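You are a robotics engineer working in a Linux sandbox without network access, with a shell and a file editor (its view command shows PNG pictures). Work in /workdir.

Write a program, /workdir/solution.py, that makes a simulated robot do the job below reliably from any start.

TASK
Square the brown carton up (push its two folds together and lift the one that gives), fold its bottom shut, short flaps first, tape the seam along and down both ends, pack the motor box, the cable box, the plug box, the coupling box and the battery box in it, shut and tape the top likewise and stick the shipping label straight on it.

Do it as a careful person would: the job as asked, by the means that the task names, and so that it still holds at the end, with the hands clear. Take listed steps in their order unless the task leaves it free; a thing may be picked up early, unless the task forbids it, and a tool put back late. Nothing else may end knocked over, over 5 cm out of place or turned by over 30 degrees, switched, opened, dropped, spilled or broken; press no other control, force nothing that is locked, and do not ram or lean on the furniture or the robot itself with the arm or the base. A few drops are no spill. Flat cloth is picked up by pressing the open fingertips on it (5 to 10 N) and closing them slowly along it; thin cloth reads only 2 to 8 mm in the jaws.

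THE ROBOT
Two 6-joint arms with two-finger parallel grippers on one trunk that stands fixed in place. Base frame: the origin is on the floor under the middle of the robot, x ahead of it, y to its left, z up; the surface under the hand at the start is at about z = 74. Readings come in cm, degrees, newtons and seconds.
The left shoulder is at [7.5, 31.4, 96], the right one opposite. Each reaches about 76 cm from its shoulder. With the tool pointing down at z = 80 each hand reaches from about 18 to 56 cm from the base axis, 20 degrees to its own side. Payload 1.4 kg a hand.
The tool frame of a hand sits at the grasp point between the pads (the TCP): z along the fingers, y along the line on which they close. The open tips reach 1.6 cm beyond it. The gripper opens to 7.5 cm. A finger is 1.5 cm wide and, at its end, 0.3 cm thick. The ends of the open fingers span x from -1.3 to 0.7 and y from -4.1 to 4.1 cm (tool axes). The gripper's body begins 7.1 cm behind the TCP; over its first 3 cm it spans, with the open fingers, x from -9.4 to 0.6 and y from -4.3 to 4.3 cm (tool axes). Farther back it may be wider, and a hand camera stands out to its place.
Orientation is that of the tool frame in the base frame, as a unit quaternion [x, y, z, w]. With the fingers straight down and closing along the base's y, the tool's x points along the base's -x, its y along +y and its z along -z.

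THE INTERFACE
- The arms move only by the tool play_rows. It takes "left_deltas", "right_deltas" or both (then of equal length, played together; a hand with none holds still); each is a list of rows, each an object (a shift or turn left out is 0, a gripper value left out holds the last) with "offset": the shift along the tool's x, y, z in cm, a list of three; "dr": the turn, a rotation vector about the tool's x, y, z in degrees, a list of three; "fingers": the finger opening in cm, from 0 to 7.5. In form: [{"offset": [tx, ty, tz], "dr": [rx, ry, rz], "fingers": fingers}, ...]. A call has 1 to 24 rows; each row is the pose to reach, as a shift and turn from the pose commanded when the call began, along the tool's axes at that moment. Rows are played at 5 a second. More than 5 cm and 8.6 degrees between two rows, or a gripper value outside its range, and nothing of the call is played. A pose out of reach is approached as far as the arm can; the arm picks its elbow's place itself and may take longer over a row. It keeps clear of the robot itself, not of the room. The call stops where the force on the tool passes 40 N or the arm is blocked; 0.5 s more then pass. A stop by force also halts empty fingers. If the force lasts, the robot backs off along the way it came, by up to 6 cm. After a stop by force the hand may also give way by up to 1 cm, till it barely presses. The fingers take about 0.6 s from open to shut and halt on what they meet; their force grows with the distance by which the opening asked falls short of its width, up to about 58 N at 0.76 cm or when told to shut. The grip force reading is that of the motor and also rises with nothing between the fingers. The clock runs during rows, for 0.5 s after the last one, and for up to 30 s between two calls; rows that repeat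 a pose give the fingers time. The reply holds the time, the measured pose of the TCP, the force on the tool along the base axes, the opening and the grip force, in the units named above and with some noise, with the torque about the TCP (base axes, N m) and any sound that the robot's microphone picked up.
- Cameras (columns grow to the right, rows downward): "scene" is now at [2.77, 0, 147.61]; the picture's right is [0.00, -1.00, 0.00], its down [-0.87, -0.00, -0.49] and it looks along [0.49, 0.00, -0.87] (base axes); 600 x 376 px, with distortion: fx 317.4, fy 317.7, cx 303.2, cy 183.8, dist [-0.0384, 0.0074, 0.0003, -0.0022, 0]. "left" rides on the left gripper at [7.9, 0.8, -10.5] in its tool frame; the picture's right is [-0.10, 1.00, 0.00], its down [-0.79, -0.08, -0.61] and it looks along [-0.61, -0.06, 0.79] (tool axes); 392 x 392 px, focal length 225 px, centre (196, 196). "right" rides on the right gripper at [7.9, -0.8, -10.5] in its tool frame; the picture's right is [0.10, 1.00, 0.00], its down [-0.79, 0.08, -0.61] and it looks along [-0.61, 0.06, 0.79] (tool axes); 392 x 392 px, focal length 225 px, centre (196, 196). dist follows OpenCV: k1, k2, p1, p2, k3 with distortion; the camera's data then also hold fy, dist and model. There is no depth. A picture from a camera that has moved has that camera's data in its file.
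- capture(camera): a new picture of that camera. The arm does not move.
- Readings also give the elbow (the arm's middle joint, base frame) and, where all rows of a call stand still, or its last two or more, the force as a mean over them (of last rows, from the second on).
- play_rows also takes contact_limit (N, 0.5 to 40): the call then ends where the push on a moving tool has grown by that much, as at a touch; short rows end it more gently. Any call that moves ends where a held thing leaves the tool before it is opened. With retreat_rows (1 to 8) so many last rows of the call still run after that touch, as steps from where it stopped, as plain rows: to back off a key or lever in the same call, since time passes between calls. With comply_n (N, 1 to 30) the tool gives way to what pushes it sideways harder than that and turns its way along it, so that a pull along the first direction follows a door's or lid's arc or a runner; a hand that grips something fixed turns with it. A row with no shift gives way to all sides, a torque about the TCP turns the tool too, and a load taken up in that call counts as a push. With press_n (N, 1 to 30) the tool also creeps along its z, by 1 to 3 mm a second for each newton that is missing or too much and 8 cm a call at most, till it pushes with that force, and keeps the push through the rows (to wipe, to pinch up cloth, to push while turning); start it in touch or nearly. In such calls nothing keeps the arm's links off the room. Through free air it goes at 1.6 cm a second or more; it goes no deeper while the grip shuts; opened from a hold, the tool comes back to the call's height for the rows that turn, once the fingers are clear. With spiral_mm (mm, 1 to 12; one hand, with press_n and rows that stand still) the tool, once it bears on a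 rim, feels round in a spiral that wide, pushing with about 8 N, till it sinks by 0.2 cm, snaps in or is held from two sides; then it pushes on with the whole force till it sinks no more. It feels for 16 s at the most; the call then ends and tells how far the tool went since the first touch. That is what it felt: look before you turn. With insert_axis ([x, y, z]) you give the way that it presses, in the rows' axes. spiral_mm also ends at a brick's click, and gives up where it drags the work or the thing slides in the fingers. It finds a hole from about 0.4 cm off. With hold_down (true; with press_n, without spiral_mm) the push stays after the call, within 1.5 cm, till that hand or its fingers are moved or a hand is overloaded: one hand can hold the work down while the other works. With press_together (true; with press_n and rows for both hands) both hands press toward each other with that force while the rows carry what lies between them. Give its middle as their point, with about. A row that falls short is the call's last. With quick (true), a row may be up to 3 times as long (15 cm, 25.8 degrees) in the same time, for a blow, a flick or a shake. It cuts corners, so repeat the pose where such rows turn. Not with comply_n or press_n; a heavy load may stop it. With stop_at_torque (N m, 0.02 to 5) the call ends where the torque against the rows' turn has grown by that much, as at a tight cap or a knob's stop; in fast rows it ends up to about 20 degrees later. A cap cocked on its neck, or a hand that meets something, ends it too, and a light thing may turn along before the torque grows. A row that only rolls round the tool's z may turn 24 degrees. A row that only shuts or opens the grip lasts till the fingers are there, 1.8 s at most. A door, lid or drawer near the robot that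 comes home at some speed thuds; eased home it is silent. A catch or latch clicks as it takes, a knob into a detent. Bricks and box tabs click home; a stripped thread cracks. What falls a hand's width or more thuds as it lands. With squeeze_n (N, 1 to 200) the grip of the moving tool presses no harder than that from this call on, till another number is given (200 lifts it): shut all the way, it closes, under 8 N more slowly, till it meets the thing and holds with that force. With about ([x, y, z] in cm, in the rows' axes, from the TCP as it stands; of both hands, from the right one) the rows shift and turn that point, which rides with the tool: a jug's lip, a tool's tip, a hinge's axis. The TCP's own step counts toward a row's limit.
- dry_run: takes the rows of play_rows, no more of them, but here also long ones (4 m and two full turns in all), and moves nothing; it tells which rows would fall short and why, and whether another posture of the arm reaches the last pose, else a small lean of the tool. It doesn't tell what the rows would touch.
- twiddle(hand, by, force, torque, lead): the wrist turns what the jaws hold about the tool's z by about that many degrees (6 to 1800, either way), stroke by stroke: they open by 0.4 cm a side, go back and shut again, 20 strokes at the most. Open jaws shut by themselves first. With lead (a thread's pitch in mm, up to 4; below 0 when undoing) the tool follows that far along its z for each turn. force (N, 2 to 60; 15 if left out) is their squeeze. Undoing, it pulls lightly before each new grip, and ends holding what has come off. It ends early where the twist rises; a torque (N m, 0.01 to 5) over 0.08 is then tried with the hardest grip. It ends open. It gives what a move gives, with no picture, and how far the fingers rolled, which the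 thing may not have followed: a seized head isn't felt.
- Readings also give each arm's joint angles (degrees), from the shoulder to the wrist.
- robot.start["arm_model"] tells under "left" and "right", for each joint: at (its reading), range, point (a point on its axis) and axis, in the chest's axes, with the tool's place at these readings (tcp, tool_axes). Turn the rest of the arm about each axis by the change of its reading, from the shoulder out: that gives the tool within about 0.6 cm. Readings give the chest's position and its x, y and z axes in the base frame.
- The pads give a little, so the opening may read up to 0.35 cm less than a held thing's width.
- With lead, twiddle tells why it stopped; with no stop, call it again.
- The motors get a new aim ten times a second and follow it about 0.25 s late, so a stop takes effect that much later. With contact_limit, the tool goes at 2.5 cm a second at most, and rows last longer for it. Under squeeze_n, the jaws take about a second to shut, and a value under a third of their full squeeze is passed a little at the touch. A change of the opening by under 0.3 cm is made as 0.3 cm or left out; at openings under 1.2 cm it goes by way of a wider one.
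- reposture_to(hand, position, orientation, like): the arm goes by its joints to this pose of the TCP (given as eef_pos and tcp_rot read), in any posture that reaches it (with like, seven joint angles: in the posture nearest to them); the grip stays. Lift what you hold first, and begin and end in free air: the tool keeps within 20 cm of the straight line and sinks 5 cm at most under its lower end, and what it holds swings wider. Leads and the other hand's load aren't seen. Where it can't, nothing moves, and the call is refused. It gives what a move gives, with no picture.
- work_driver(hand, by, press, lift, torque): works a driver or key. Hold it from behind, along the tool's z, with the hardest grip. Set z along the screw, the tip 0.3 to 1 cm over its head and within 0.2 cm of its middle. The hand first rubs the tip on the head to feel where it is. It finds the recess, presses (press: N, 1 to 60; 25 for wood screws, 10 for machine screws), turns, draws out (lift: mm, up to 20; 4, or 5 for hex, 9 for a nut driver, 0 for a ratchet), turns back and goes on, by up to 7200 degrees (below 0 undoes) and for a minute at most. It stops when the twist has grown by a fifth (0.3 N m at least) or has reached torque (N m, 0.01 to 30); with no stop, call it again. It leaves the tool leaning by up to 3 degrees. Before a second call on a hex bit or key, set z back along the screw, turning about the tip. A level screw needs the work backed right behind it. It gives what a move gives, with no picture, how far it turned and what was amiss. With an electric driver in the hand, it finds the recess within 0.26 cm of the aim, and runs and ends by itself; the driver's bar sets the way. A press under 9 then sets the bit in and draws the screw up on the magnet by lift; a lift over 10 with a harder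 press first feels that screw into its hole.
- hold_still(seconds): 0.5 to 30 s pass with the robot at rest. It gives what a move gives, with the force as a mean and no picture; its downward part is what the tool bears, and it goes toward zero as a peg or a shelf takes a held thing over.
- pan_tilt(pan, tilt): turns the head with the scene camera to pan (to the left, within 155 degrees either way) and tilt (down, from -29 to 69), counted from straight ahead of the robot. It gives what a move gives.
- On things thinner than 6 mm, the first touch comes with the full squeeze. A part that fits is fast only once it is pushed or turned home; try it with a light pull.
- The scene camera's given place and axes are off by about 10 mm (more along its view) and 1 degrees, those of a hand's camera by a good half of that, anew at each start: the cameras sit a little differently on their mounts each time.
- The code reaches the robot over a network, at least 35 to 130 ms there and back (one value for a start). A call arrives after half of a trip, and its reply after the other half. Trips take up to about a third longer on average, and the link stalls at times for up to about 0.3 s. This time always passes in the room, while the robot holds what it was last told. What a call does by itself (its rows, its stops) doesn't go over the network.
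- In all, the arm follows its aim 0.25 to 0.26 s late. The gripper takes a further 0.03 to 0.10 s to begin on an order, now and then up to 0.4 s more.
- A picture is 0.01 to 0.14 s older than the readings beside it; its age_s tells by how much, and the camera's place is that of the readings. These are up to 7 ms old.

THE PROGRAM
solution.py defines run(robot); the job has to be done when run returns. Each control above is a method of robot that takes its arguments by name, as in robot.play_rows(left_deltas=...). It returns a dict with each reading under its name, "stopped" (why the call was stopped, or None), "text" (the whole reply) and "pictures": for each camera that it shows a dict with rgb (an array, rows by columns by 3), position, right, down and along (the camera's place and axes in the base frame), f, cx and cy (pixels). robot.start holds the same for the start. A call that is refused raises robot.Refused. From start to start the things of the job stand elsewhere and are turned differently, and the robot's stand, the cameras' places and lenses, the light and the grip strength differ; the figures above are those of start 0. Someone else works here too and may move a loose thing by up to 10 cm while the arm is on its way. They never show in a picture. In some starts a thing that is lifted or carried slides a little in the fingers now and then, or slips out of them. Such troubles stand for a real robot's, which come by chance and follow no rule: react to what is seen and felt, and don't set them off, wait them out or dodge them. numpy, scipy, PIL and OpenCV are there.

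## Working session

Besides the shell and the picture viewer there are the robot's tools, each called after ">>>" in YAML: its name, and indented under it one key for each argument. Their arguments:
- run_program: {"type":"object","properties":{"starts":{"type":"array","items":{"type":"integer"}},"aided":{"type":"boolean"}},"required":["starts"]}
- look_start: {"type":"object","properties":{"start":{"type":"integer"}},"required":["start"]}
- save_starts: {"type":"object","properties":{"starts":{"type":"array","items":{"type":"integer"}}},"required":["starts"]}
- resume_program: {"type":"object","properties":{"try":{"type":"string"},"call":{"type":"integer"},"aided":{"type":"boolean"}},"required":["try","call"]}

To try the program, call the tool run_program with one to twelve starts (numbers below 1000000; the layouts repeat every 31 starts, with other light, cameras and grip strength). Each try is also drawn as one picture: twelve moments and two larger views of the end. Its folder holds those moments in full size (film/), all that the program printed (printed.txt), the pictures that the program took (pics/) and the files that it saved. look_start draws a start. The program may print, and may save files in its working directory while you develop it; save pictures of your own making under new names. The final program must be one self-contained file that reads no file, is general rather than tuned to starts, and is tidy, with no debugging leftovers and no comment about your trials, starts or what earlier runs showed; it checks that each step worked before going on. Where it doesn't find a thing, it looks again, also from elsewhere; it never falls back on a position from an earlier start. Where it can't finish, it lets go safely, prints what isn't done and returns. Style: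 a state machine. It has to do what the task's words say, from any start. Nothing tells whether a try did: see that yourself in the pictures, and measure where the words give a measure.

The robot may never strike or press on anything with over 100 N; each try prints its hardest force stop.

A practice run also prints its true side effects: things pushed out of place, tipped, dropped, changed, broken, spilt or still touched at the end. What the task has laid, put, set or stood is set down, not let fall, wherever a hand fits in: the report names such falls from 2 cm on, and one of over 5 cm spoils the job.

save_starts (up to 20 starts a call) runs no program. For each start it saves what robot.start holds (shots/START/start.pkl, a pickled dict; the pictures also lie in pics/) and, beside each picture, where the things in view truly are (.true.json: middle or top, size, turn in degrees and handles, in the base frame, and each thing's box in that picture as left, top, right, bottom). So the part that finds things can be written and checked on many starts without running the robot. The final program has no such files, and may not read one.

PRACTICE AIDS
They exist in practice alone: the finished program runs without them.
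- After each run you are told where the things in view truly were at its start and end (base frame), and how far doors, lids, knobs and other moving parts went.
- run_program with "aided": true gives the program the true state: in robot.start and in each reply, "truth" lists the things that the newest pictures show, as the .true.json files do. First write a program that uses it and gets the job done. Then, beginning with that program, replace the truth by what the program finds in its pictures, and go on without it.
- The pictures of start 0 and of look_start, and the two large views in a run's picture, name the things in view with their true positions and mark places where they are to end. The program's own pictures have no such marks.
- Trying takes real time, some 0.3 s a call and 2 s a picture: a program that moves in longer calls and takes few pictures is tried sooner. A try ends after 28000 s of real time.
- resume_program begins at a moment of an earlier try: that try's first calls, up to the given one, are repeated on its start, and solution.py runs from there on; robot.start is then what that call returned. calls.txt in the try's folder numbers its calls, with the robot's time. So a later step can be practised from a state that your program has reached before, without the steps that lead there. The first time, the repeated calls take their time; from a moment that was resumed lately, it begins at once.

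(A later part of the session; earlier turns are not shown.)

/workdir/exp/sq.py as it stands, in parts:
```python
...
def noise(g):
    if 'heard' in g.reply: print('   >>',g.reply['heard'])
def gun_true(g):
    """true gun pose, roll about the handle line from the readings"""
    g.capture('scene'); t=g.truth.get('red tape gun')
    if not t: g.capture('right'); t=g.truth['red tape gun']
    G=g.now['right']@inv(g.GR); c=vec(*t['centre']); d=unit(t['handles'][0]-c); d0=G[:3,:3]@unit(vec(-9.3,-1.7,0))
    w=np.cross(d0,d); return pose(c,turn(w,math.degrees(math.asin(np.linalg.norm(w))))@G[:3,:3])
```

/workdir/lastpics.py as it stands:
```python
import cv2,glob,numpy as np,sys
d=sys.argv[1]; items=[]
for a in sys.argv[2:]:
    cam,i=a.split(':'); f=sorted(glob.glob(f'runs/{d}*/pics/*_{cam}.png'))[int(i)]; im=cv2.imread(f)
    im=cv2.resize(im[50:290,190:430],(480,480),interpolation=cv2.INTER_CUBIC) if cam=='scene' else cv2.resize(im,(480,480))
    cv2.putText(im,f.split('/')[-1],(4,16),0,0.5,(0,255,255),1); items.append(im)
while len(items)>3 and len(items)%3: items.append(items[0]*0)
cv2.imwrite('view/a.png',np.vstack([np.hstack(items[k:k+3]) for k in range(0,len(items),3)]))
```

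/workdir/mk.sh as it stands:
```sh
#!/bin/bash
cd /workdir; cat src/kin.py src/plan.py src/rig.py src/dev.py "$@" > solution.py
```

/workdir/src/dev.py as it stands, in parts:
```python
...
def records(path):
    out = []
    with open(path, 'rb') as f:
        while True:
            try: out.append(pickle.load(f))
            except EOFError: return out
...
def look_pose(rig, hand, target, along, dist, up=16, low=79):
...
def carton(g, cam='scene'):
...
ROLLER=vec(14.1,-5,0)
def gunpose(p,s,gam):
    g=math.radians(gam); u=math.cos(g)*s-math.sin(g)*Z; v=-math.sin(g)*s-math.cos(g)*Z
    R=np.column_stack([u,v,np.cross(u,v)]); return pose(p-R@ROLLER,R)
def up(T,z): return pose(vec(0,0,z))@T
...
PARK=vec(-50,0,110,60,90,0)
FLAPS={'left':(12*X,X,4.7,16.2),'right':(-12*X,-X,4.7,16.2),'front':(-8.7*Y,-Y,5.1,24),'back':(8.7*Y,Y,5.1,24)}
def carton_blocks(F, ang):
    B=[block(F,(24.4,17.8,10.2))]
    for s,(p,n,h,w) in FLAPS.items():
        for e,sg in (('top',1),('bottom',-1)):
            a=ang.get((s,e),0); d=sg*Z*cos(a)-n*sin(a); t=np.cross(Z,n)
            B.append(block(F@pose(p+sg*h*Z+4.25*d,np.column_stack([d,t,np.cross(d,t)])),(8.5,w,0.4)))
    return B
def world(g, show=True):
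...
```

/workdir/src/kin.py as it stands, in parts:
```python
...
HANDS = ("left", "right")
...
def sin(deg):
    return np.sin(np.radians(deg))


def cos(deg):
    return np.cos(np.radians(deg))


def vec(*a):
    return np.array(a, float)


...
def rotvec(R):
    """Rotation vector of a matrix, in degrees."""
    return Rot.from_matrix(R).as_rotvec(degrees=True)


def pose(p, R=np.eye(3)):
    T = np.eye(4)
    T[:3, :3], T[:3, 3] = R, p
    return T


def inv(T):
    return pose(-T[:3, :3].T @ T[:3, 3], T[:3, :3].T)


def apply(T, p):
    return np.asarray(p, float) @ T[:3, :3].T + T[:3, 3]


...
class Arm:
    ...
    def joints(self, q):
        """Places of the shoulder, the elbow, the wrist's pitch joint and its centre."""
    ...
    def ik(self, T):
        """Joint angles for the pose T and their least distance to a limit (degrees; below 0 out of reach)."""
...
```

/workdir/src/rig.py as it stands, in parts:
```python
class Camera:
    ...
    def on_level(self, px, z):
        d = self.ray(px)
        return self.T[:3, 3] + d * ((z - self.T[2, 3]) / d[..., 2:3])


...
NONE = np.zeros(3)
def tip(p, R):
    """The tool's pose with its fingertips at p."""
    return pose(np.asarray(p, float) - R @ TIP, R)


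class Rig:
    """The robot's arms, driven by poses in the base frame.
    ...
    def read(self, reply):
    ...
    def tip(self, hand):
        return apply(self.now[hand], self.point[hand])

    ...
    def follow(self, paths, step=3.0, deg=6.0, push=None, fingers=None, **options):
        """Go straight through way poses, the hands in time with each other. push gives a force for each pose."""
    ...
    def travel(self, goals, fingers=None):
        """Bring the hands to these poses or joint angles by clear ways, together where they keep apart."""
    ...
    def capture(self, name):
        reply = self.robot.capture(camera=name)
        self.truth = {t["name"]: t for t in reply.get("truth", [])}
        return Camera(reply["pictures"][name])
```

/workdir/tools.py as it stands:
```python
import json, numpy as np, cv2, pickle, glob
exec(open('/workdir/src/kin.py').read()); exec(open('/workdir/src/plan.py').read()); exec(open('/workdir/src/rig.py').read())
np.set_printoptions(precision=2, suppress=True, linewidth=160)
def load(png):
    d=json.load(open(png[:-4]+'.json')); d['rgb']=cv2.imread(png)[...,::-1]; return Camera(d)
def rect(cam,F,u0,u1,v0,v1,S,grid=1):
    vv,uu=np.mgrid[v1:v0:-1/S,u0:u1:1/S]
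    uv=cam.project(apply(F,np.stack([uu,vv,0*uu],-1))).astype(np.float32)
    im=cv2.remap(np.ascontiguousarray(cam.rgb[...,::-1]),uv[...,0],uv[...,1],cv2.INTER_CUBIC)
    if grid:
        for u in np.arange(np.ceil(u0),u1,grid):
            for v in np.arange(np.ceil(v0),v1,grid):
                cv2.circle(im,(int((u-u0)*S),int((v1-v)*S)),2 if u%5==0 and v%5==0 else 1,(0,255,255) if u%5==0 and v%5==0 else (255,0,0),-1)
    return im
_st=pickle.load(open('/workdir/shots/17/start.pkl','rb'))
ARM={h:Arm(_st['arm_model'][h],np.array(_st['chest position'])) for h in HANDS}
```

View /workdir/view/a.png

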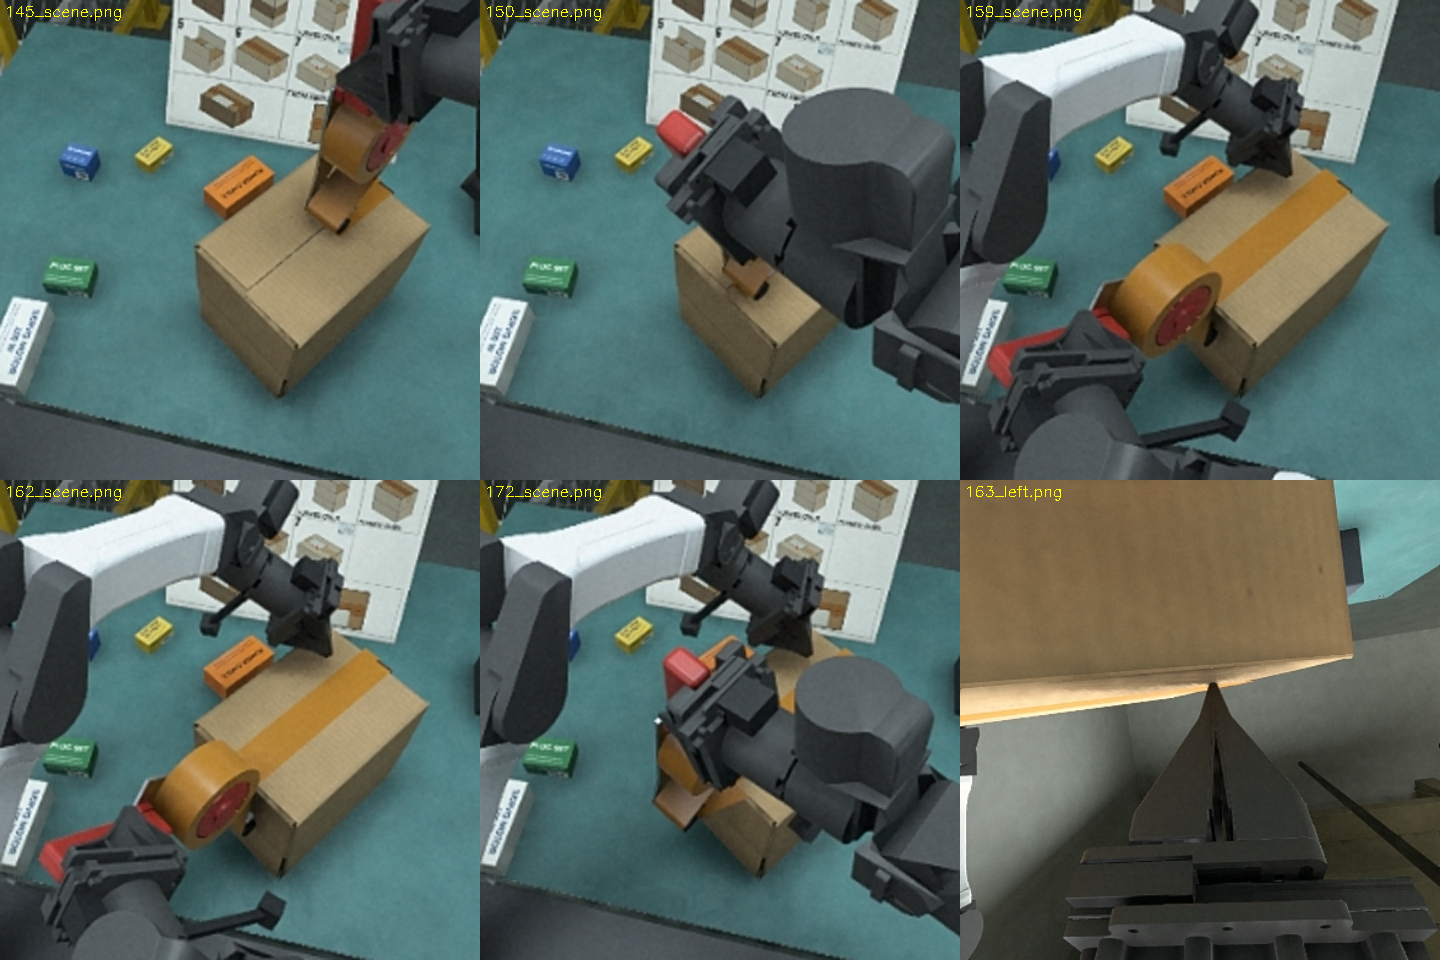

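```bash
cd /workdir && tail -4 runs/038_start48/calls.txt; cat > exp/e18.py <<'E'
def run(robot):
    g = Rig(robot); h='right'
    F=world(g); c=F[:3,3]; s=-F[:3,0]*np.sign(F[0,0]); n=np.cross(s,Z)
    top=vec(c[0],c[1],92.9); S=pose(top,np.column_stack([s,np.cross(Z,s),Z]))
    G=lambda ds,dz,gam: gunpose(top+s*ds+Z*dz,s,gam)@g.GR
    for a in ((19,-5,100),(22,0,95),(22,6,92)):
        g.follow({h:[G(*a)]},step=1,push={h:NONE}); print(a,g.reply.get('heard')); g.capture('scene')
    g.follow({'left':[up(g.goal['left'],5)]},push={'left':NONE})
    g.room.things['carton']=carton_blocks(F,{(k,'bottom'):90 for k in FLAPS})
    g.travel({'left':PARK}); g.travel({h:vec(-10,10,90,10,90,0)}); g.capture('scene')
    r=look_pose(g,'left',top+12*s-4*Z,-s-0.6*Z,20)
    if r: g.travel({'left':r[0]},{'left':7.5}); g.capture('left')
    for pan in (70,-70): robot.pan_tilt(pan=pan,tilt=69); g.capture('scene')
E
./mk.sh exp/sq.py exp/e18.py
```

```text
138 196.5 s capture
139 197.9 s play_rows
140 198.0 s capture
141 198.1 s capture
```

>>> resume_program:
  try: "runs/038_start48"
  call: 139
  aided: true

```text
start 48: the program ran to its end; ended at 225 s after 19 calls; force stops 0; side effects: pk gun is still touched; picture: runs/039_start48/film.png
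truly, at the start (base frame, cm): brown carton middle [39.0, 8.5, 74.2], turned -90.0 degrees; motor box middle [26.4, 36.3, 76.1], turned -177.0 degrees; brown carton inside top [34.5, 8.5, 82.8], turned -90.0 degrees; cable box middle [61.4, 12.4, 75.8], turned 146.0 degrees; plug box middle [38.8, 33.5, 75.6], turned -85.0 degrees; coupling box middle [60.5, 40.1, 76.0], turned -95.0 degrees; battery box middle [65.4, 28.4, 75.3], turned -27.0 degrees; shipping label middle [64.5, -33.0, 81.5], turned -90.0 degrees; brown carton back bottom flap middle [29.6, -8.5, 75.2], turned to 0.0 degrees (shut 90.0, open 0.0); brown carton front bottom flap middle [29.6, 8.5, 74.2], turned to 0.0 degrees (shut 90.0, open 0.0); brown carton left bottom flap middle [30.0, 12.0, 74.9], turned to 0.0 degrees (shut 90.0, open 0.0); brown carton back wall middle [39.0, -8.5, 75.2], turned to 178.0 degrees (shut 90.0, open 0.0); brown carton left wall middle [39.0, 12.0, 74.9], turned to 2.0 degrees (shut 90.0, open 0.0); brown carton left top flap middle [48.0, 12.0, 74.9], turned to 0.0 degrees (shut 90.0, open 0.0); brown carton back top flap middle [48.4, -8.5, 75.2], turned to 0.0 degrees (shut 90.0, open 0.0); brown carton front top flap middle [48.4, 8.5, 74.2], turned to 0.0 degrees (shut 90.0, open 0.0)
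truly, at the end (base frame, cm): brown carton middle [37.6, -7.4, 87.6], turned -34.0 degrees; brown carton inside top [42.5, -0.2, 92.1], turned -34.0 degrees; cable box middle [61.4, 12.4, 75.8], turned 146.0 degrees; shipping label middle [64.5, -33.0, 81.5], turned -90.0 degrees; red tape gun middle [55.8, -41.2, 106.6], turned 50.0 degrees; brown carton left bottom flap middle [36.1, 3.9, 92.1], turned to 92.4 degrees (shut 90.0, open 0.0); brown carton left wall middle [32.7, 6.5, 87.6], turned to 87.7 degrees (shut 90.0, open 0.0); brown carton front bottom flap middle [40.0, -3.8, 92.7], turned to 90.3 degrees (shut 90.0, open 0.0); brown carton back bottom flap middle [45.5, 3.0, 92.7], turned to 90.3 degrees (shut 90.0, open 0.0); brown carton left top flap middle [32.7, 6.5, 78.7], turned to -0.0 degrees (shut 90.0, open 0.0); brown carton back wall middle [47.9, 6.6, 87.6], turned to 92.3 degrees (shut 90.0, open 0.0); brown carton right bottom flap middle [49.3, -4.7, 92.2], turned to 91.3 degrees (shut 90.0, open 0.0); brown carton front top flap middle [37.7, -7.3, 78.3], turned to 1.5 degrees (shut 90.0, open 0.0); brown carton back top flap middle [47.8, 6.6, 78.3], turned to 0.8 degrees (shut 90.0, open 0.0); brown carton right wall middle [52.8, -7.2, 87.6], turned to 87.7 degrees (shut 90.0, open 0.0); label feeder middle [67.1, -33.0, 77.7], turned -90.0 degrees
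truly, parts that move: brown carton back bottom flap turns from 90 (shut) to 0 (open) degrees: 0 at the start, 0 to 90.3 on the way, 90.3 at the end; brown carton front bottom flap turns from 90 (shut) to 0 (open) degrees: 0 at the start, 0 to 90.3 on the way, 90.3 at the end; brown carton left bottom flap turns from 90 (shut) to 0 (open) degrees: 0 at the start, 0 to 92.5 on the way, 92.4 at the end; brown carton back wall turns from 90 (shut) to 0 (open) degrees: 178 at the start, 92.3 to 178 on the way, 92.3 at the end; brown carton left wall turns from 90 (shut) to 0 (open) degrees: 2 at the start, 2 to 87.7 on the way, 87.7 at the end; brown carton left top flap turns from 90 (shut) to 0 (open) degrees: 0 at the start, 0 to 0 on the way, -0 at the end; brown carton back top flap turns from 90 (shut) to 0 (open) degrees: 0 at the start, 0 to 0.8 on the way, 0.8 at the end; brown carton front top flap turns from 90 (shut) to 0 (open) degrees: 0 at the start, 0 to 6.8 on the way, 1.5 at the end
     front [37.6, -7.4, 87.6] yaw -34.0 tilt 90; in [42.5, -0.2, 92.1] -34.0; bw=92 lw=88 rw=88 bbf=90 fbf=90 lbf=92 ftf=2
(19, -5, 100) None
   ! None ['right hand out of reach, approached as far as the arm can']
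(22, 0, 95) None
   ! None ['right hand out of reach, approached as far as the arm can']
(22, 6, 92) None
```

```bash
cd /workdir && ls runs/039_start48/pics | grep png | tr '\n' ' '; python3 lastpics.py 039 scene:1 scene:3 scene:4; cp view/a.png view/b.png; python3 - <<'E'
import cv2,glob,numpy as np
fs=sorted(glob.glob('/workdir/runs/039*/pics/*scene.png'))[-2:]
b=cv2.imread('/workdir/view/b.png'); r=np.hstack([cv2.resize(cv2.imread(f),(720,451)) for f in fs])
cv2.imwrite('/workdir/view/a.png',np.vstack([b,r]))
E
```

```text
175_scene.png 177_scene.png 179_scene.png 181_scene.png 188_scene.png 190_left.png 192_scene.png 194_scene.png 
```

View /workdir/view/a.png

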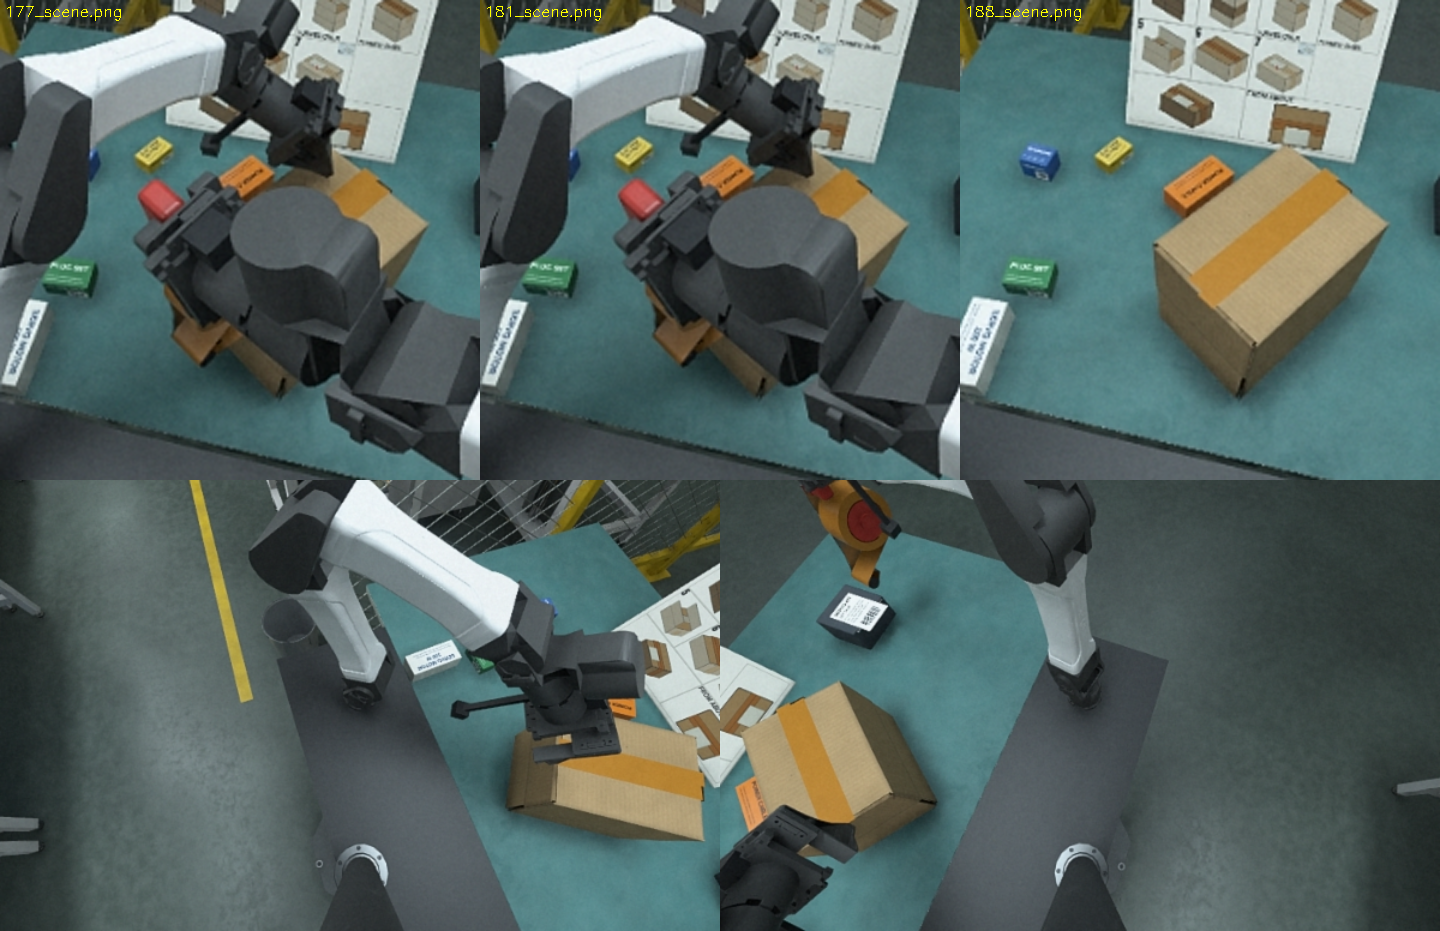

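```bash
cd /workdir && python3 - <<'E'
exec(open('tools.py').read())
a=cv2.resize(cv2.imread('runs/039_start48/pics/190_left.png'),(640,640),interpolation=cv2.INTER_CUBIC)
b=cv2.resize(cv2.imread('runs/039_start48/pics/188_scene.png')[110:260,270:420],(640,640),interpolation=cv2.INTER_CUBIC)
cv2.imwrite('view/a.png',np.hstack([a,b]))
for f,pts in (('192',[(277,659-480),(350,635-480),(470,830-480),(360,868-480),(386,868-480),(362,695-480)]),('194',[(1168-720,660-480),(1095-720,640-480),(960-720,850-480),(1085-720,695-480)])):
    cam=load(f'runs/039_start48/pics/{f}_scene.png')
    for z in (86,89): print(f,z,cam.on_level(np.array(pts)/1.2,z)[:,:2].round().tolist())
E
grep -n "out of reach" -r runs/039_start48/printed.txt | head -2
```

```text
192 86 [[-8.0, 42.0], [8.0, 43.0], [15.0, -1.0], [-5.0, 0.0], [-1.0, -1.0], [6.0, 29.0]]
192 89 [[-8.0, 41.0], [8.0, 41.0], [14.0, -1.0], [-5.0, 0.0], [-1.0, -1.0], [5.0, 28.0]]
194 86 [[-8.0, -42.0], [8.0, -41.0], [16.0, 5.0], [6.0, -29.0]]
194 89 [[-8.0, -40.0], [7.0, -40.0], [15.0, 4.0], [5.0, -28.0]]
3:   ! None ['right hand out of reach, approached as far as the arm can']
5:   ! None ['right hand out of reach, approached as far as the arm can']
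```

View /workdir/view/a.png

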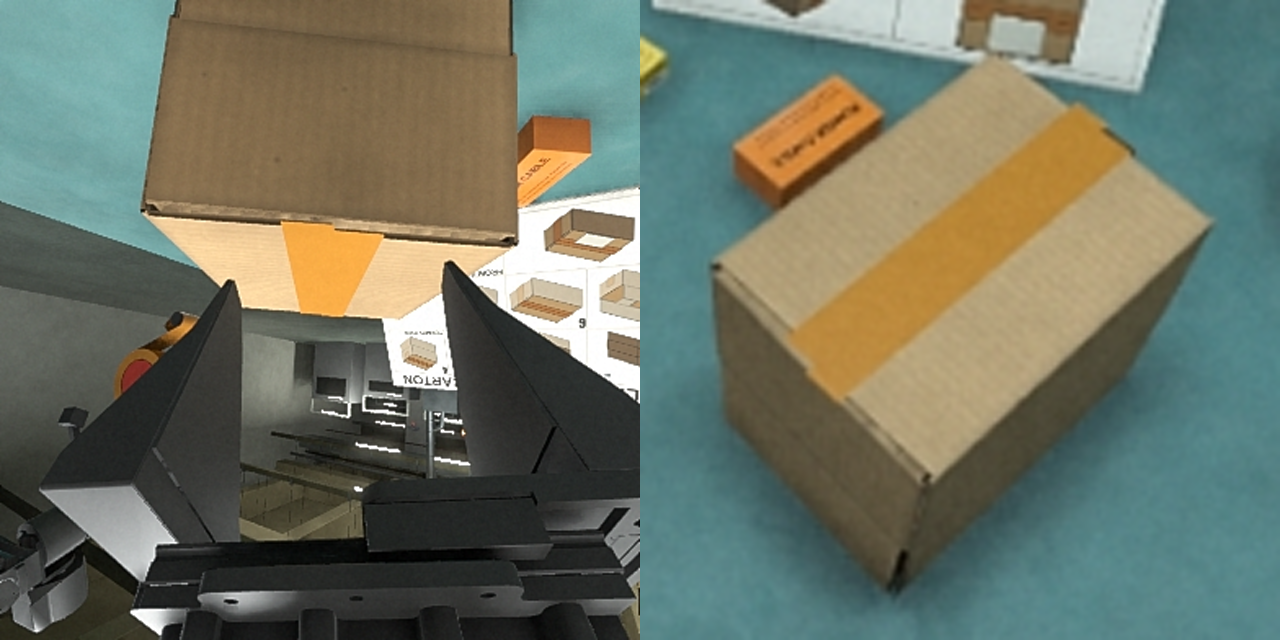

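```bash
cd /workdir
cat > /tmp/a.py <<'E'
exec(open('tools.py').read()); exec(open('src/dev.py').read())
R=records('runs/039_start48/log2.pkl')
for r in R[:6]:
    st=r['state']; print(r['key'].round(1), [ARM[h].ik(st['sent'][h])[0].round() for h in HANDS])
GR=R[0]['state']['GR']; s=vec(-sin(56),cos(56),0); top=vec(42.4,-0.2,92.9)
for ds,dz,gam in ((13.5,-7.5,140),(13.5,-7.5,150),(19,-5,100),(22,0,95),(22,6,92)):
    q,m=ARM['right'].ik(gunpose(top+s*ds+Z*dz,s,gam)@GR); print(q.round(),round(m),ARM['right'].joints(q).round().tolist())
E
python3 /tmp/a.py; cat runs/039_start48/calls.txt | tail -20 | tr '\n' ';'
```

```text
[164.9  51.5   0.2  94.   30.    9.4 107.6] [array([ 22.,  47.,  70.,  46.,  45., -56.]), array([ 57.,  -8., 123., -13.,  93.,  -5.])]
[166.5  51.5   0.2  94.   27.9  11.4 107.6] [array([ 22.,  47.,  70.,  46.,  45., -56.]), array([ 67.,  -4., 113.,  -9., 104.,  -2.])]
[167.2  51.5   0.2  94.   28.   11.4 107.6] [array([ 22.,  47.,  70.,  46.,  45., -56.]), array([ 67.,  -3., 115.,  -5., 103.,  -2.])]
[167.9  51.5   0.2  94.   28.   11.4 107.6] [array([ 22.,  47.,  70.,  46.,  45., -56.]), array([ 67.,  -3., 115.,  -5., 103.,  -2.])]
[169.2  51.1   0.6  98.4  28.   11.4 107.6] [array([ 22.,  44.,  54.,  55.,  40., -56.]), array([ 67.,  -3., 115.,  -5., 103.,  -2.])]
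[174.4  23.2  50.5  95.4  28.   11.4 107.7] [array([-50.,  -1., 111.,  61.,  91.,   1.]), array([ 67.,  -3., 115.,  -5., 103.,  -2.])]
[ 87.  14. 121. -29. 133. -36.] 45 [[6.0, -28.0, 96.0], [6.0, -22.0, 122.0], [7.0, -0.0, 109.0], [8.0, 7.0, 107.0]]
[ 92.  22. 120. -38. 139. -46.] 39 [[6.0, -28.0, 96.0], [6.0, -18.0, 120.0], [5.0, 2.0, 105.0], [5.0, 9.0, 103.0]]
[ 68.  -4. 115.  -4. 103.  -2.] 60 [[7.0, -28.0, 96.0], [6.0, -30.0, 122.0], [16.0, -7.0, 119.0], [18.0, -0.0, 117.0]]
[ 68.  -4. 104.   7. 103.   3.] 71 [[7.0, -28.0, 96.0], [6.0, -30.0, 122.0], [15.0, -6.0, 124.0], [18.0, 0.0, 122.0]]
[66. -2. 89. 21. 99.  5.] 64 [[7.0, -28.0, 96.0], [6.0, -29.0, 122.0], [16.0, -7.0, 130.0], [19.0, -1.0, 127.0]]
139 197.9 s play_rows;140 198.0 s capture;141 199.8 s play_rows;142 199.8 s capture;143 200.6 s play_rows;144 200.7 s capture;145 201.5 s play_rows;146 201.5 s capture;147 203.1 s play_rows;148 208.5 s play_rows;149 209.3 s play_rows;150 215.3 s play_rows;151 216.2 s play_rows;152 216.2 s capture;153 220.4 s play_rows;154 220.5 s capture;155 222.2 s pan_tilt;156 222.3 s capture;157 225.0 s pan_tilt;158 225.0 s capture;
```

```bash
cd /workdir && sed -n 110,126p runs/038_start48/calls.txt | tr '\n' ';'; cat >> src/dev.py <<'E'
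def dry(g,h,*Ts):
    D=[inv(g.sent[h])@T for T in Ts]
    r=g.robot.dry_run(**{h+'_deltas':[dict(offset=d[:3,3].tolist(),dr=rotvec(d[:3,:3]).tolist()) for d in D]})
    print('dry',r['text'][:400].replace('\n',' | '))
E
cat > exp/e17.py <<'E'
def run(robot):
    g = Rig(robot); h='right'
    F=world(g); c=F[:3,3]; s=-F[:3,0]*np.sign(F[0,0]); n=np.cross(s,Z)
    top=vec(c[0],c[1],92.9); S=pose(top,np.column_stack([s,np.cross(Z,s),Z]))
    G=lambda ds,dz,gam: gunpose(top+s*ds+Z*dz,s,gam)@g.GR
    def go(*steps):
        g.follow({h:[G(*x[:3]) for x in steps]},step=1,deg=3,push={h:[s*x[3]+Z*x[4] for x in steps]}); hd=g.reply.get('heard')
        T=inv(S)@gun_true(g)
        print(steps[-1],'roller',apply(inv(S),g.tip(h)),'true',apply(T,ROLLER),'%.0f'%math.degrees(math.atan2(-T[2,0],T[0,0])),'F',g.force[h]@S[:3,:3],hd)
    dry(g,h,G(19,-5,100),G(22,0,95)); dry(g,h,G(13.5,-7,150),G(13.5,-7,160),G(13.5,-7,170))
    go((11,1.25,148,0,-6))
    go((12.3,1.25,150,0,-4),(13.3,0.6,150,0,-2),(13.5,-1,150,-1,-1)); go((13.5,-4,150,-3,-2)); go((13.5,-7.5,150,-3,-2)); carton(g)
    for gam in (143,136,129,122): go((13.5,-7.5,gam,-2,-2))
    g.follow({h:[G(18,-7,125)]},step=1,push={h:NONE}); print(g.reply.get('heard'))
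    g.follow({'left':[up(g.goal['left'],5)]},push={'left':NONE})
    g.room.things['carton']=carton_blocks(F,{(k,'bottom'):90 for k in FLAPS})
    g.travel({'left':PARK}); g.travel({h:vec(-10,10,90,10,90,0)}); g.capture('scene')
    r=look_pose(g,'left',top+12*s-4*Z,-s-0.6*Z,20)
    g.travel({'left':r[0]},{'left':7.5}); g.capture('left')
E
./mk.sh exp/sq.py exp/e17.py
```

```text
110 162.7 s play_rows;111 162.7 s capture;112 167.3 s play_rows;113 167.4 s capture;114 171.2 s play_rows;115 171.2 s capture;116 173.8 s play_rows;117 173.9 s capture;118 176.3 s play_rows;119 176.3 s capture;120 176.4 s capture;121 182.4 s play_rows;122 183.2 s play_rows;123 185.5 s play_rows;124 185.6 s capture;125 188.6 s play_rows;126 188.7 s capture;
```

>>> resume_program:
  try: "runs/038_start48"
  call: 123
  aided: true

```text
start 48: the program ran to its end; ended at 220 s after 29 calls; force stops 0; side effects: pk gun is still touched; picture: runs/040_start48/film.png
truly, at the start (base frame, cm): brown carton middle [39.0, 8.5, 74.2], turned -90.0 degrees; motor box middle [26.4, 36.3, 76.1], turned -177.0 degrees; brown carton inside top [34.5, 8.5, 82.8], turned -90.0 degrees; cable box middle [61.4, 12.4, 75.8], turned 146.0 degrees; plug box middle [38.8, 33.5, 75.6], turned -85.0 degrees; coupling box middle [60.5, 40.1, 76.0], turned -95.0 degrees; battery box middle [65.4, 28.4, 75.3], turned -27.0 degrees; shipping label middle [64.5, -33.0, 81.5], turned -90.0 degrees; brown carton back bottom flap middle [29.6, -8.5, 75.2], turned to 0.0 degrees (shut 90.0, open 0.0); brown carton front bottom flap middle [29.6, 8.5, 74.2], turned to 0.0 degrees (shut 90.0, open 0.0); brown carton left bottom flap middle [30.0, 12.0, 74.9], turned to 0.0 degrees (shut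 90.0, open 0.0); brown carton back wall middle [39.0, -8.5, 75.2], turned to 178.0 degrees (shut 90.0, open 0.0); brown carton left wall middle [39.0, 12.0, 74.9], turned to 2.0 degrees (shut 90.0, open 0.0); brown carton left top flap middle [48.0, 12.0, 74.9], turned to 0.0 degrees (shut 90.0, open 0.0); brown carton back top flap middle [48.4, -8.5, 75.2], turned to 0.0 degrees (shut 90.0, open 0.0); brown carton front top flap middle [48.4, 8.5, 74.2], turned to 0.0 degrees (shut 90.0, open 0.0)
truly, at the end (base frame, cm): brown carton middle [37.7, -7.3, 87.6], turned -34.0 degrees; motor box middle [26.4, 36.3, 76.1], turned -177.0 degrees; brown carton inside top [42.5, -0.1, 92.1], turned -34.0 degrees; cable box middle [61.4, 12.4, 75.8], turned 146.0 degrees; coupling box middle [60.5, 40.1, 76.0], turned -95.0 degrees; shipping label middle [64.5, -33.0, 81.5], turned -90.0 degrees; red tape gun middle [56.3, -40.9, 106.4], turned -112.0 degrees; brown carton left bottom flap middle [36.2, 4.0, 92.1], turned to 92.4 degrees (shut 90.0, open 0.0); brown carton left wall middle [32.7, 6.6, 87.6], turned to 87.7 degrees (shut 90.0, open 0.0); brown carton front bottom flap middle [40.1, -3.7, 92.7], turned to 90.3 degrees (shut 90.0, open 0.0); brown carton back bottom flap middle [45.5, 3.1, 92.7], turned to 90.3 degrees (shut 90.0, open 0.0); brown carton left top flap middle [32.7, 6.6, 78.7], turned to -0.0 degrees (shut 90.0, open 0.0); brown carton back wall middle [47.9, 6.7, 87.6], turned to 92.3 degrees (shut 90.0, open 0.0); brown carton right bottom flap middle [49.4, -4.6, 92.2], turned to 91.3 degrees (shut 90.0, open 0.0); brown carton front top flap middle [37.7, -7.2, 78.3], turned to 0.8 degrees (shut 90.0, open 0.0); brown carton back top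 flap middle [47.9, 6.6, 78.3], turned to 1.6 degrees (shut 90.0, open 0.0)
truly, parts that move: brown carton back bottom flap turns from 90 (shut) to 0 (open) degrees: 0 at the start, 0 to 90.3 on the way, 90.3 at the end; brown carton front bottom flap turns from 90 (shut) to 0 (open) degrees: 0 at the start, 0 to 90.3 on the way, 90.3 at the end; brown carton left bottom flap turns from 90 (shut) to 0 (open) degrees: 0 at the start, 0 to 92.5 on the way, 92.4 at the end; brown carton back wall turns from 90 (shut) to 0 (open) degrees: 178 at the start, 92.3 to 178 on the way, 92.3 at the end; brown carton left wall turns from 90 (shut) to 0 (open) degrees: 2 at the start, 2 to 87.7 on the way, 87.7 at the end; brown carton left top flap turns from 90 (shut) to 0 (open) degrees: 0 at the start, 0 to 0 on the way, -0 at the end; brown carton back top flap turns from 90 (shut) to 0 (open) degrees: 0 at the start, 0 to 1.6 on the way, 1.6 at the end; brown carton front top flap turns from 90 (shut) to 0 (open) degrees: 0 at the start, 0 to 6.8 on the way, 0.8 at the end
     front [37.6, -7.4, 87.6] yaw -34.0 tilt 90; in [42.4, -0.3, 92.1] -34.0; bw=92 lw=88 rw=88 bbf=90 fbf=90 lbf=92 ftf=2 ltf=-0
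dry every row is in reach
dry right hand would fall short: row 3 (row 3: the arm would meet the robot's body; short by 0.5 cm and 2.0 degrees; no clear posture reaches the last pose from here; it does with the tool turned by [-9.0, 10.0, -8.0] degrees about the base axes)
(11, 1.25, 148, 0, -6) roller [10.57  0.24  0.91] true [10.65 -0.23  1.22] 149 F [-0.08 -0.78  2.8 ] rip
(13.5, -1, 150, -1, -1) roller [13.37  0.31 -1.56] true [13.51 -0.37 -1.38] 150 F [ 0.08  0.06 -1.4 ] None
(13.5, -4, 150, -3, -2) roller [13.07  0.41 -4.79] true [13.63 -0.28 -4.71] 150 F [ 1.7  -0.91 -0.4 ] None
(13.5, -7.5, 150, -3, -2) roller [13.13  0.44 -8.25] true [13.66 -0.09 -8.29] 149 F [ 2.2  -1.29 -0.8 ] None
     front [37.7, -7.3, 87.6] yaw -34.0 tilt 90; in [42.5, -0.1, 92.1] -34.0; bw=92 lw=88 rw=88 bbf=90 fbf=90 lbf=92 rbf=91
(13.5, -7.5, 143, -2, -2) roller [13.09  0.19 -7.7 ] true [13.65 -0.53 -7.81] 143 F [ 6.18 -5.6  -5.8 ] None
(13.5, -7.5, 136, -2, -2) roller [13.11  0.23 -8.05] true [13.63 -0.43 -8.13] 137 F [ 4.69 -6.25 -4.3 ] None
(13.5, -7.5, 129, -2, -2) roller [13.79 -0.04 -7.62] true [14.52 -0.54 -7.72] 129 F [ 5.92 -3.61 -3.5 ] None
(13.5, -7.5, 122, -2, -2) roller [14.54 -0.87 -7.04] true [15.3  -1.4  -7.04] 121 F [ 6.17 -3.08 -1.9 ] None
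snap
```

```bash
cd /workdir && python3 lastpics.py 040 scene:-1 left:-1
```

```text
(no output)
```

View /workdir/view/a.png

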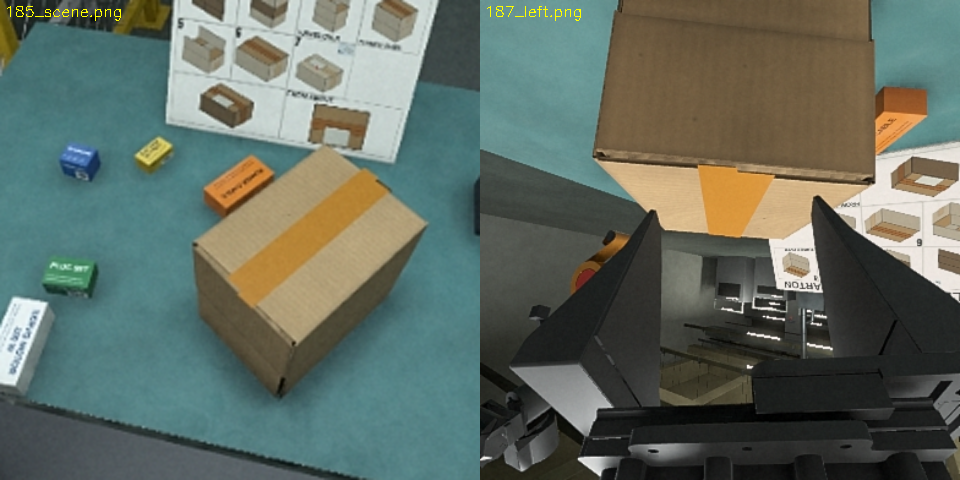

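```bash
cd /workdir && ls runs/040_start48/pics | grep png | tr '\n' ' '; python3 - <<'E'
import cv2,glob,numpy as np
fs=sorted(glob.glob('runs/040_start48/pics/*scene.png'))
row=[cv2.resize(cv2.imread(fs[i])[160:280,250:370],(400,400),interpolation=cv2.INTER_CUBIC) for i in (1,2,3,4,6,7,8,9)]
cv2.imwrite('view/a.png',np.vstack([np.hstack(row[:4]),np.hstack(row[4:])]))
E
```

```text
158_scene.png 162_scene.png 164_scene.png 166_scene.png 168_scene.png 169_scene.png 171_scene.png 173_scene.png 175_scene.png 177_scene.png 185_scene.png 187_left.png 
```

View /workdir/view/a.png

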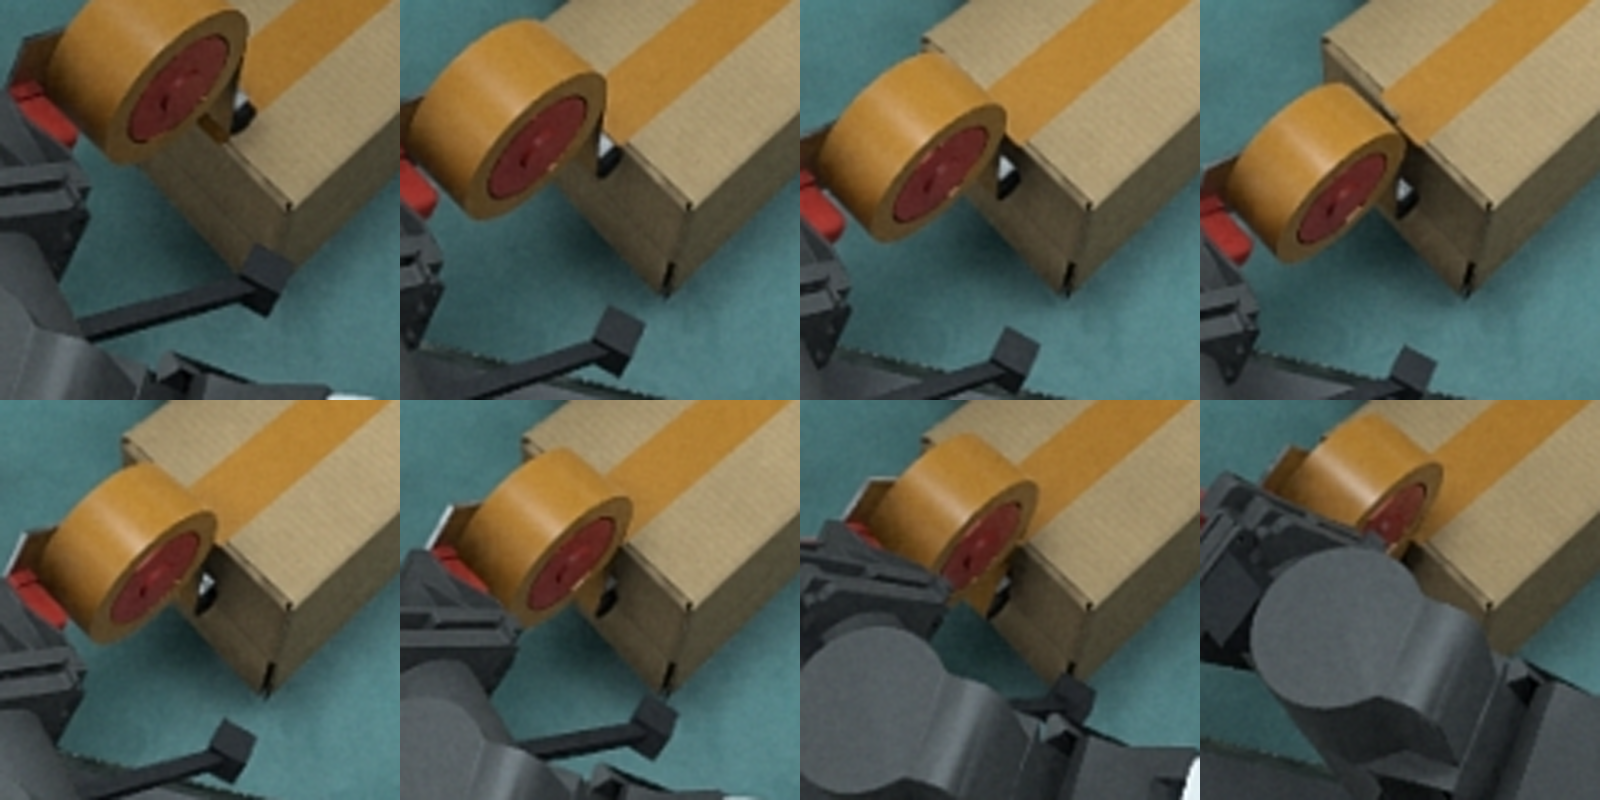

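```bash
cd /workdir && python3 - <<'E'
s=open('exp/e17.py').read()
a=s.index("    dry(g,h,G(19"); b=s.index("    g.follow({'left':[up(")
s=s[:a]+'''    go((11,1.25,148,0,-6))
    go((12.3,1.25,150,0,-5)); go((13.3,0.6,150,-1,-3),(13.5,-1,150,-2,-1)); go((13.5,-1,150,-6,0)); go((13.5,-4,150,-6,-1)); go((13.5,-7,150,-6,-1)); carton(g)
    for a in ((13.5,-7,140,0,0),(14.5,-7,130,0,0),(15.5,-7,120,0,0),(17,-7,120,0,0),(19,-7,120,0,0)): go(a)
'''+s[b:]
s=s.replace("g.travel({'left':PARK}); g.travel({h:vec(-10,10,90,10,90,0)});","g.travel({'left':PARK}); g.travel({h:vec(-10,10,90,10,90,0)}); noise(g);")
s+='''    g.travel({'left':PARK}); r=look_pose(g,'right',top-12*s-4*Z,s-0.9*Z,22,low=100); print(r)
'''
open('exp/e17.py','w').write(s)
E
./mk.sh exp/sq.py exp/e17.py
```

```text
(no output)
```

>>> resume_program:
  try: "runs/038_start48"
  call: 123
  aided: true

```text
start 48: the program ran to its end; ended at 225 s after 33 calls; force stops 0; side effects: pk gun is still touched; picture: runs/041_start48/film.png
truly, at the start (base frame, cm): brown carton middle [39.0, 8.5, 74.2], turned -90.0 degrees; motor box middle [26.4, 36.3, 76.1], turned -177.0 degrees; brown carton inside top [34.5, 8.5, 82.8], turned -90.0 degrees; cable box middle [61.4, 12.4, 75.8], turned 146.0 degrees; plug box middle [38.8, 33.5, 75.6], turned -85.0 degrees; coupling box middle [60.5, 40.1, 76.0], turned -95.0 degrees; battery box middle [65.4, 28.4, 75.3], turned -27.0 degrees; shipping label middle [64.5, -33.0, 81.5], turned -90.0 degrees; brown carton back bottom flap middle [29.6, -8.5, 75.2], turned to 0.0 degrees (shut 90.0, open 0.0); brown carton front bottom flap middle [29.6, 8.5, 74.2], turned to 0.0 degrees (shut 90.0, open 0.0); brown carton left bottom flap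 middle [30.0, 12.0, 74.9], turned to 0.0 degrees (shut 90.0, open 0.0); brown carton back wall middle [39.0, -8.5, 75.2], turned to 178.0 degrees (shut 90.0, open 0.0); brown carton left wall middle [39.0, 12.0, 74.9], turned to 2.0 degrees (shut 90.0, open 0.0); brown carton left top flap middle [48.0, 12.0, 74.9], turned to 0.0 degrees (shut 90.0, open 0.0); brown carton back top flap middle [48.4, -8.5, 75.2], turned to 0.0 degrees (shut 90.0, open 0.0); brown carton front top flap middle [48.4, 8.5, 74.2], turned to 0.0 degrees (shut 90.0, open 0.0)
truly, at the end (base frame, cm): brown carton middle [38.6, -9.5, 87.6], turned -28.0 degrees; motor box middle [26.4, 36.3, 76.1], turned -177.0 degrees; brown carton inside top [42.7, -1.8, 92.1], turned -28.0 degrees; cable box middle [61.4, 12.4, 75.8], turned 146.0 degrees; plug box middle [38.8, 33.5, 75.6], turned -85.0 degrees; coupling box middle [60.5, 40.1, 76.0], turned -95.0 degrees; battery box middle [65.4, 28.4, 75.3], turned -27.0 degrees; shipping label middle [64.5, -33.0, 81.5], turned -90.0 degrees; red tape gun middle [56.5, -41.1, 106.8], turned -107.0 degrees; label feeder middle [67.1, -33.0, 77.7], turned -90.0 degrees; brown carton right bottom flap middle [50.0, -5.5, 92.2], turned to 91.3 degrees (shut 90.0, open 0.0); brown carton front bottom flap middle [40.6, -5.7, 92.7], turned to 90.3 degrees (shut 90.0, open 0.0)
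truly, parts that move: brown carton back bottom flap turns from 90 (shut) to 0 (open) degrees: 0 at the start, 0 to 90.3 on the way, 90.3 at the end; brown carton front bottom flap turns from 90 (shut) to 0 (open) degrees: 0 at the start, 0 to 90.3 on the way, 90.3 at the end; brown carton left bottom flap turns from 90 (shut) to 0 (open) degrees: 0 at the start, 0 to 92.5 on the way, 92.4 at the end; brown carton back wall turns from 90 (shut) to 0 (open) degrees: 178 at the start, 92.3 to 178 on the way, 92.3 at the end; brown carton left wall turns from 90 (shut) to 0 (open) degrees: 2 at the start, 2 to 87.7 on the way, 87.7 at the end; brown carton left top flap turns from 90 (shut) to 0 (open) degrees: 0 at the start, 0 to 0 on the way, -0 at the end; brown carton back top flap turns from 90 (shut) to 0 (open) degrees: 0 at the start, 0 to 0 on the way, 0 at the end; brown carton front top flap turns from 90 (shut) to 0 (open) degrees: 0 at the start, 0 to 2 on the way, 0.8 at the end
     front [37.6, -7.4, 87.6] yaw -34.0 tilt 90; in [42.4, -0.3, 92.1] -34.0; bw=92 lw=88 bbf=90 fbf=90 lbf=92 ftf=2 ltf=-0
(11, 1.25, 148, 0, -6) roller [10.55  0.22  0.91] true [10.66 -0.33  1.2 ] 149 F [-0.33 -0.22  2.5 ] rip
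(12.3, 1.25, 150, 0, -5) roller [11.96  0.13  0.92] true [12.09 -0.49  1.24] 151 F [-4.24  6.31 -1.7 ] None
(13.5, -1, 150, -2, -1) roller [13.13 -0.   -1.43] true [13.64 -0.66 -1.3 ] 150 F [ 0.61 -0.91 -0.6 ] None
(13.5, -1, 150, -6, 0) roller [12.3   0.65 -0.94] true [12.99  0.02 -0.98] 151 F [ 2.63  0.2  -1.9 ] None
(13.5, -4, 150, -6, -1) roller [12.02  1.04 -3.83] true [12.64  0.45 -3.76] 152 F [ 3.47 -0.68 -0.3 ] None
(13.5, -7, 150, -6, -1) roller [12.04  1.02 -6.93] true [12.65  0.29 -6.88] 152 F [ 3.78 -0.96  0.4 ] None
     front [38.7, -9.5, 87.6] yaw -28.0 tilt 90; in [42.7, -1.8, 92.1] -28.0; bw=92 lw=88 bbf=90 fbf=90 lbf=92 ftf=1 ltf=-0
(13.5, -7, 140, 0, 0) roller [13.46 -0.36 -6.58] true [13.9  -1.02 -6.58] 141 F [ 3.61 -4.68 -6.1 ] None
(14.5, -7, 130, 0, 0) roller [14.32 -0.43 -6.71] true [14.83 -0.94 -6.75] 131 F [-0.01  1.44 -9.8 ] None
(15.5, -7, 120, 0, 0) roller [15.4  -0.59 -6.71] true [15.98 -1.01 -6.89] 120 F [ 0.44  0.42 -8.3 ] None
(17, -7, 120, 0, 0) roller [17.13 -0.46 -7.05] true [17.27 -1.06 -7.1 ] 120 F [-4.55  6.23 -6.5 ] snap
(19, -7, 120, 0, 0) roller [19.13 -0.42 -7.03] true [19.29 -1.02 -7.1 ] 120 F [-4.02  6.34 -6.1 ] None
None
```

```bash
cd /workdir && python3 lastpics.py 041 scene:7 scene:-1 left:-1
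```

```text
(no output)
```

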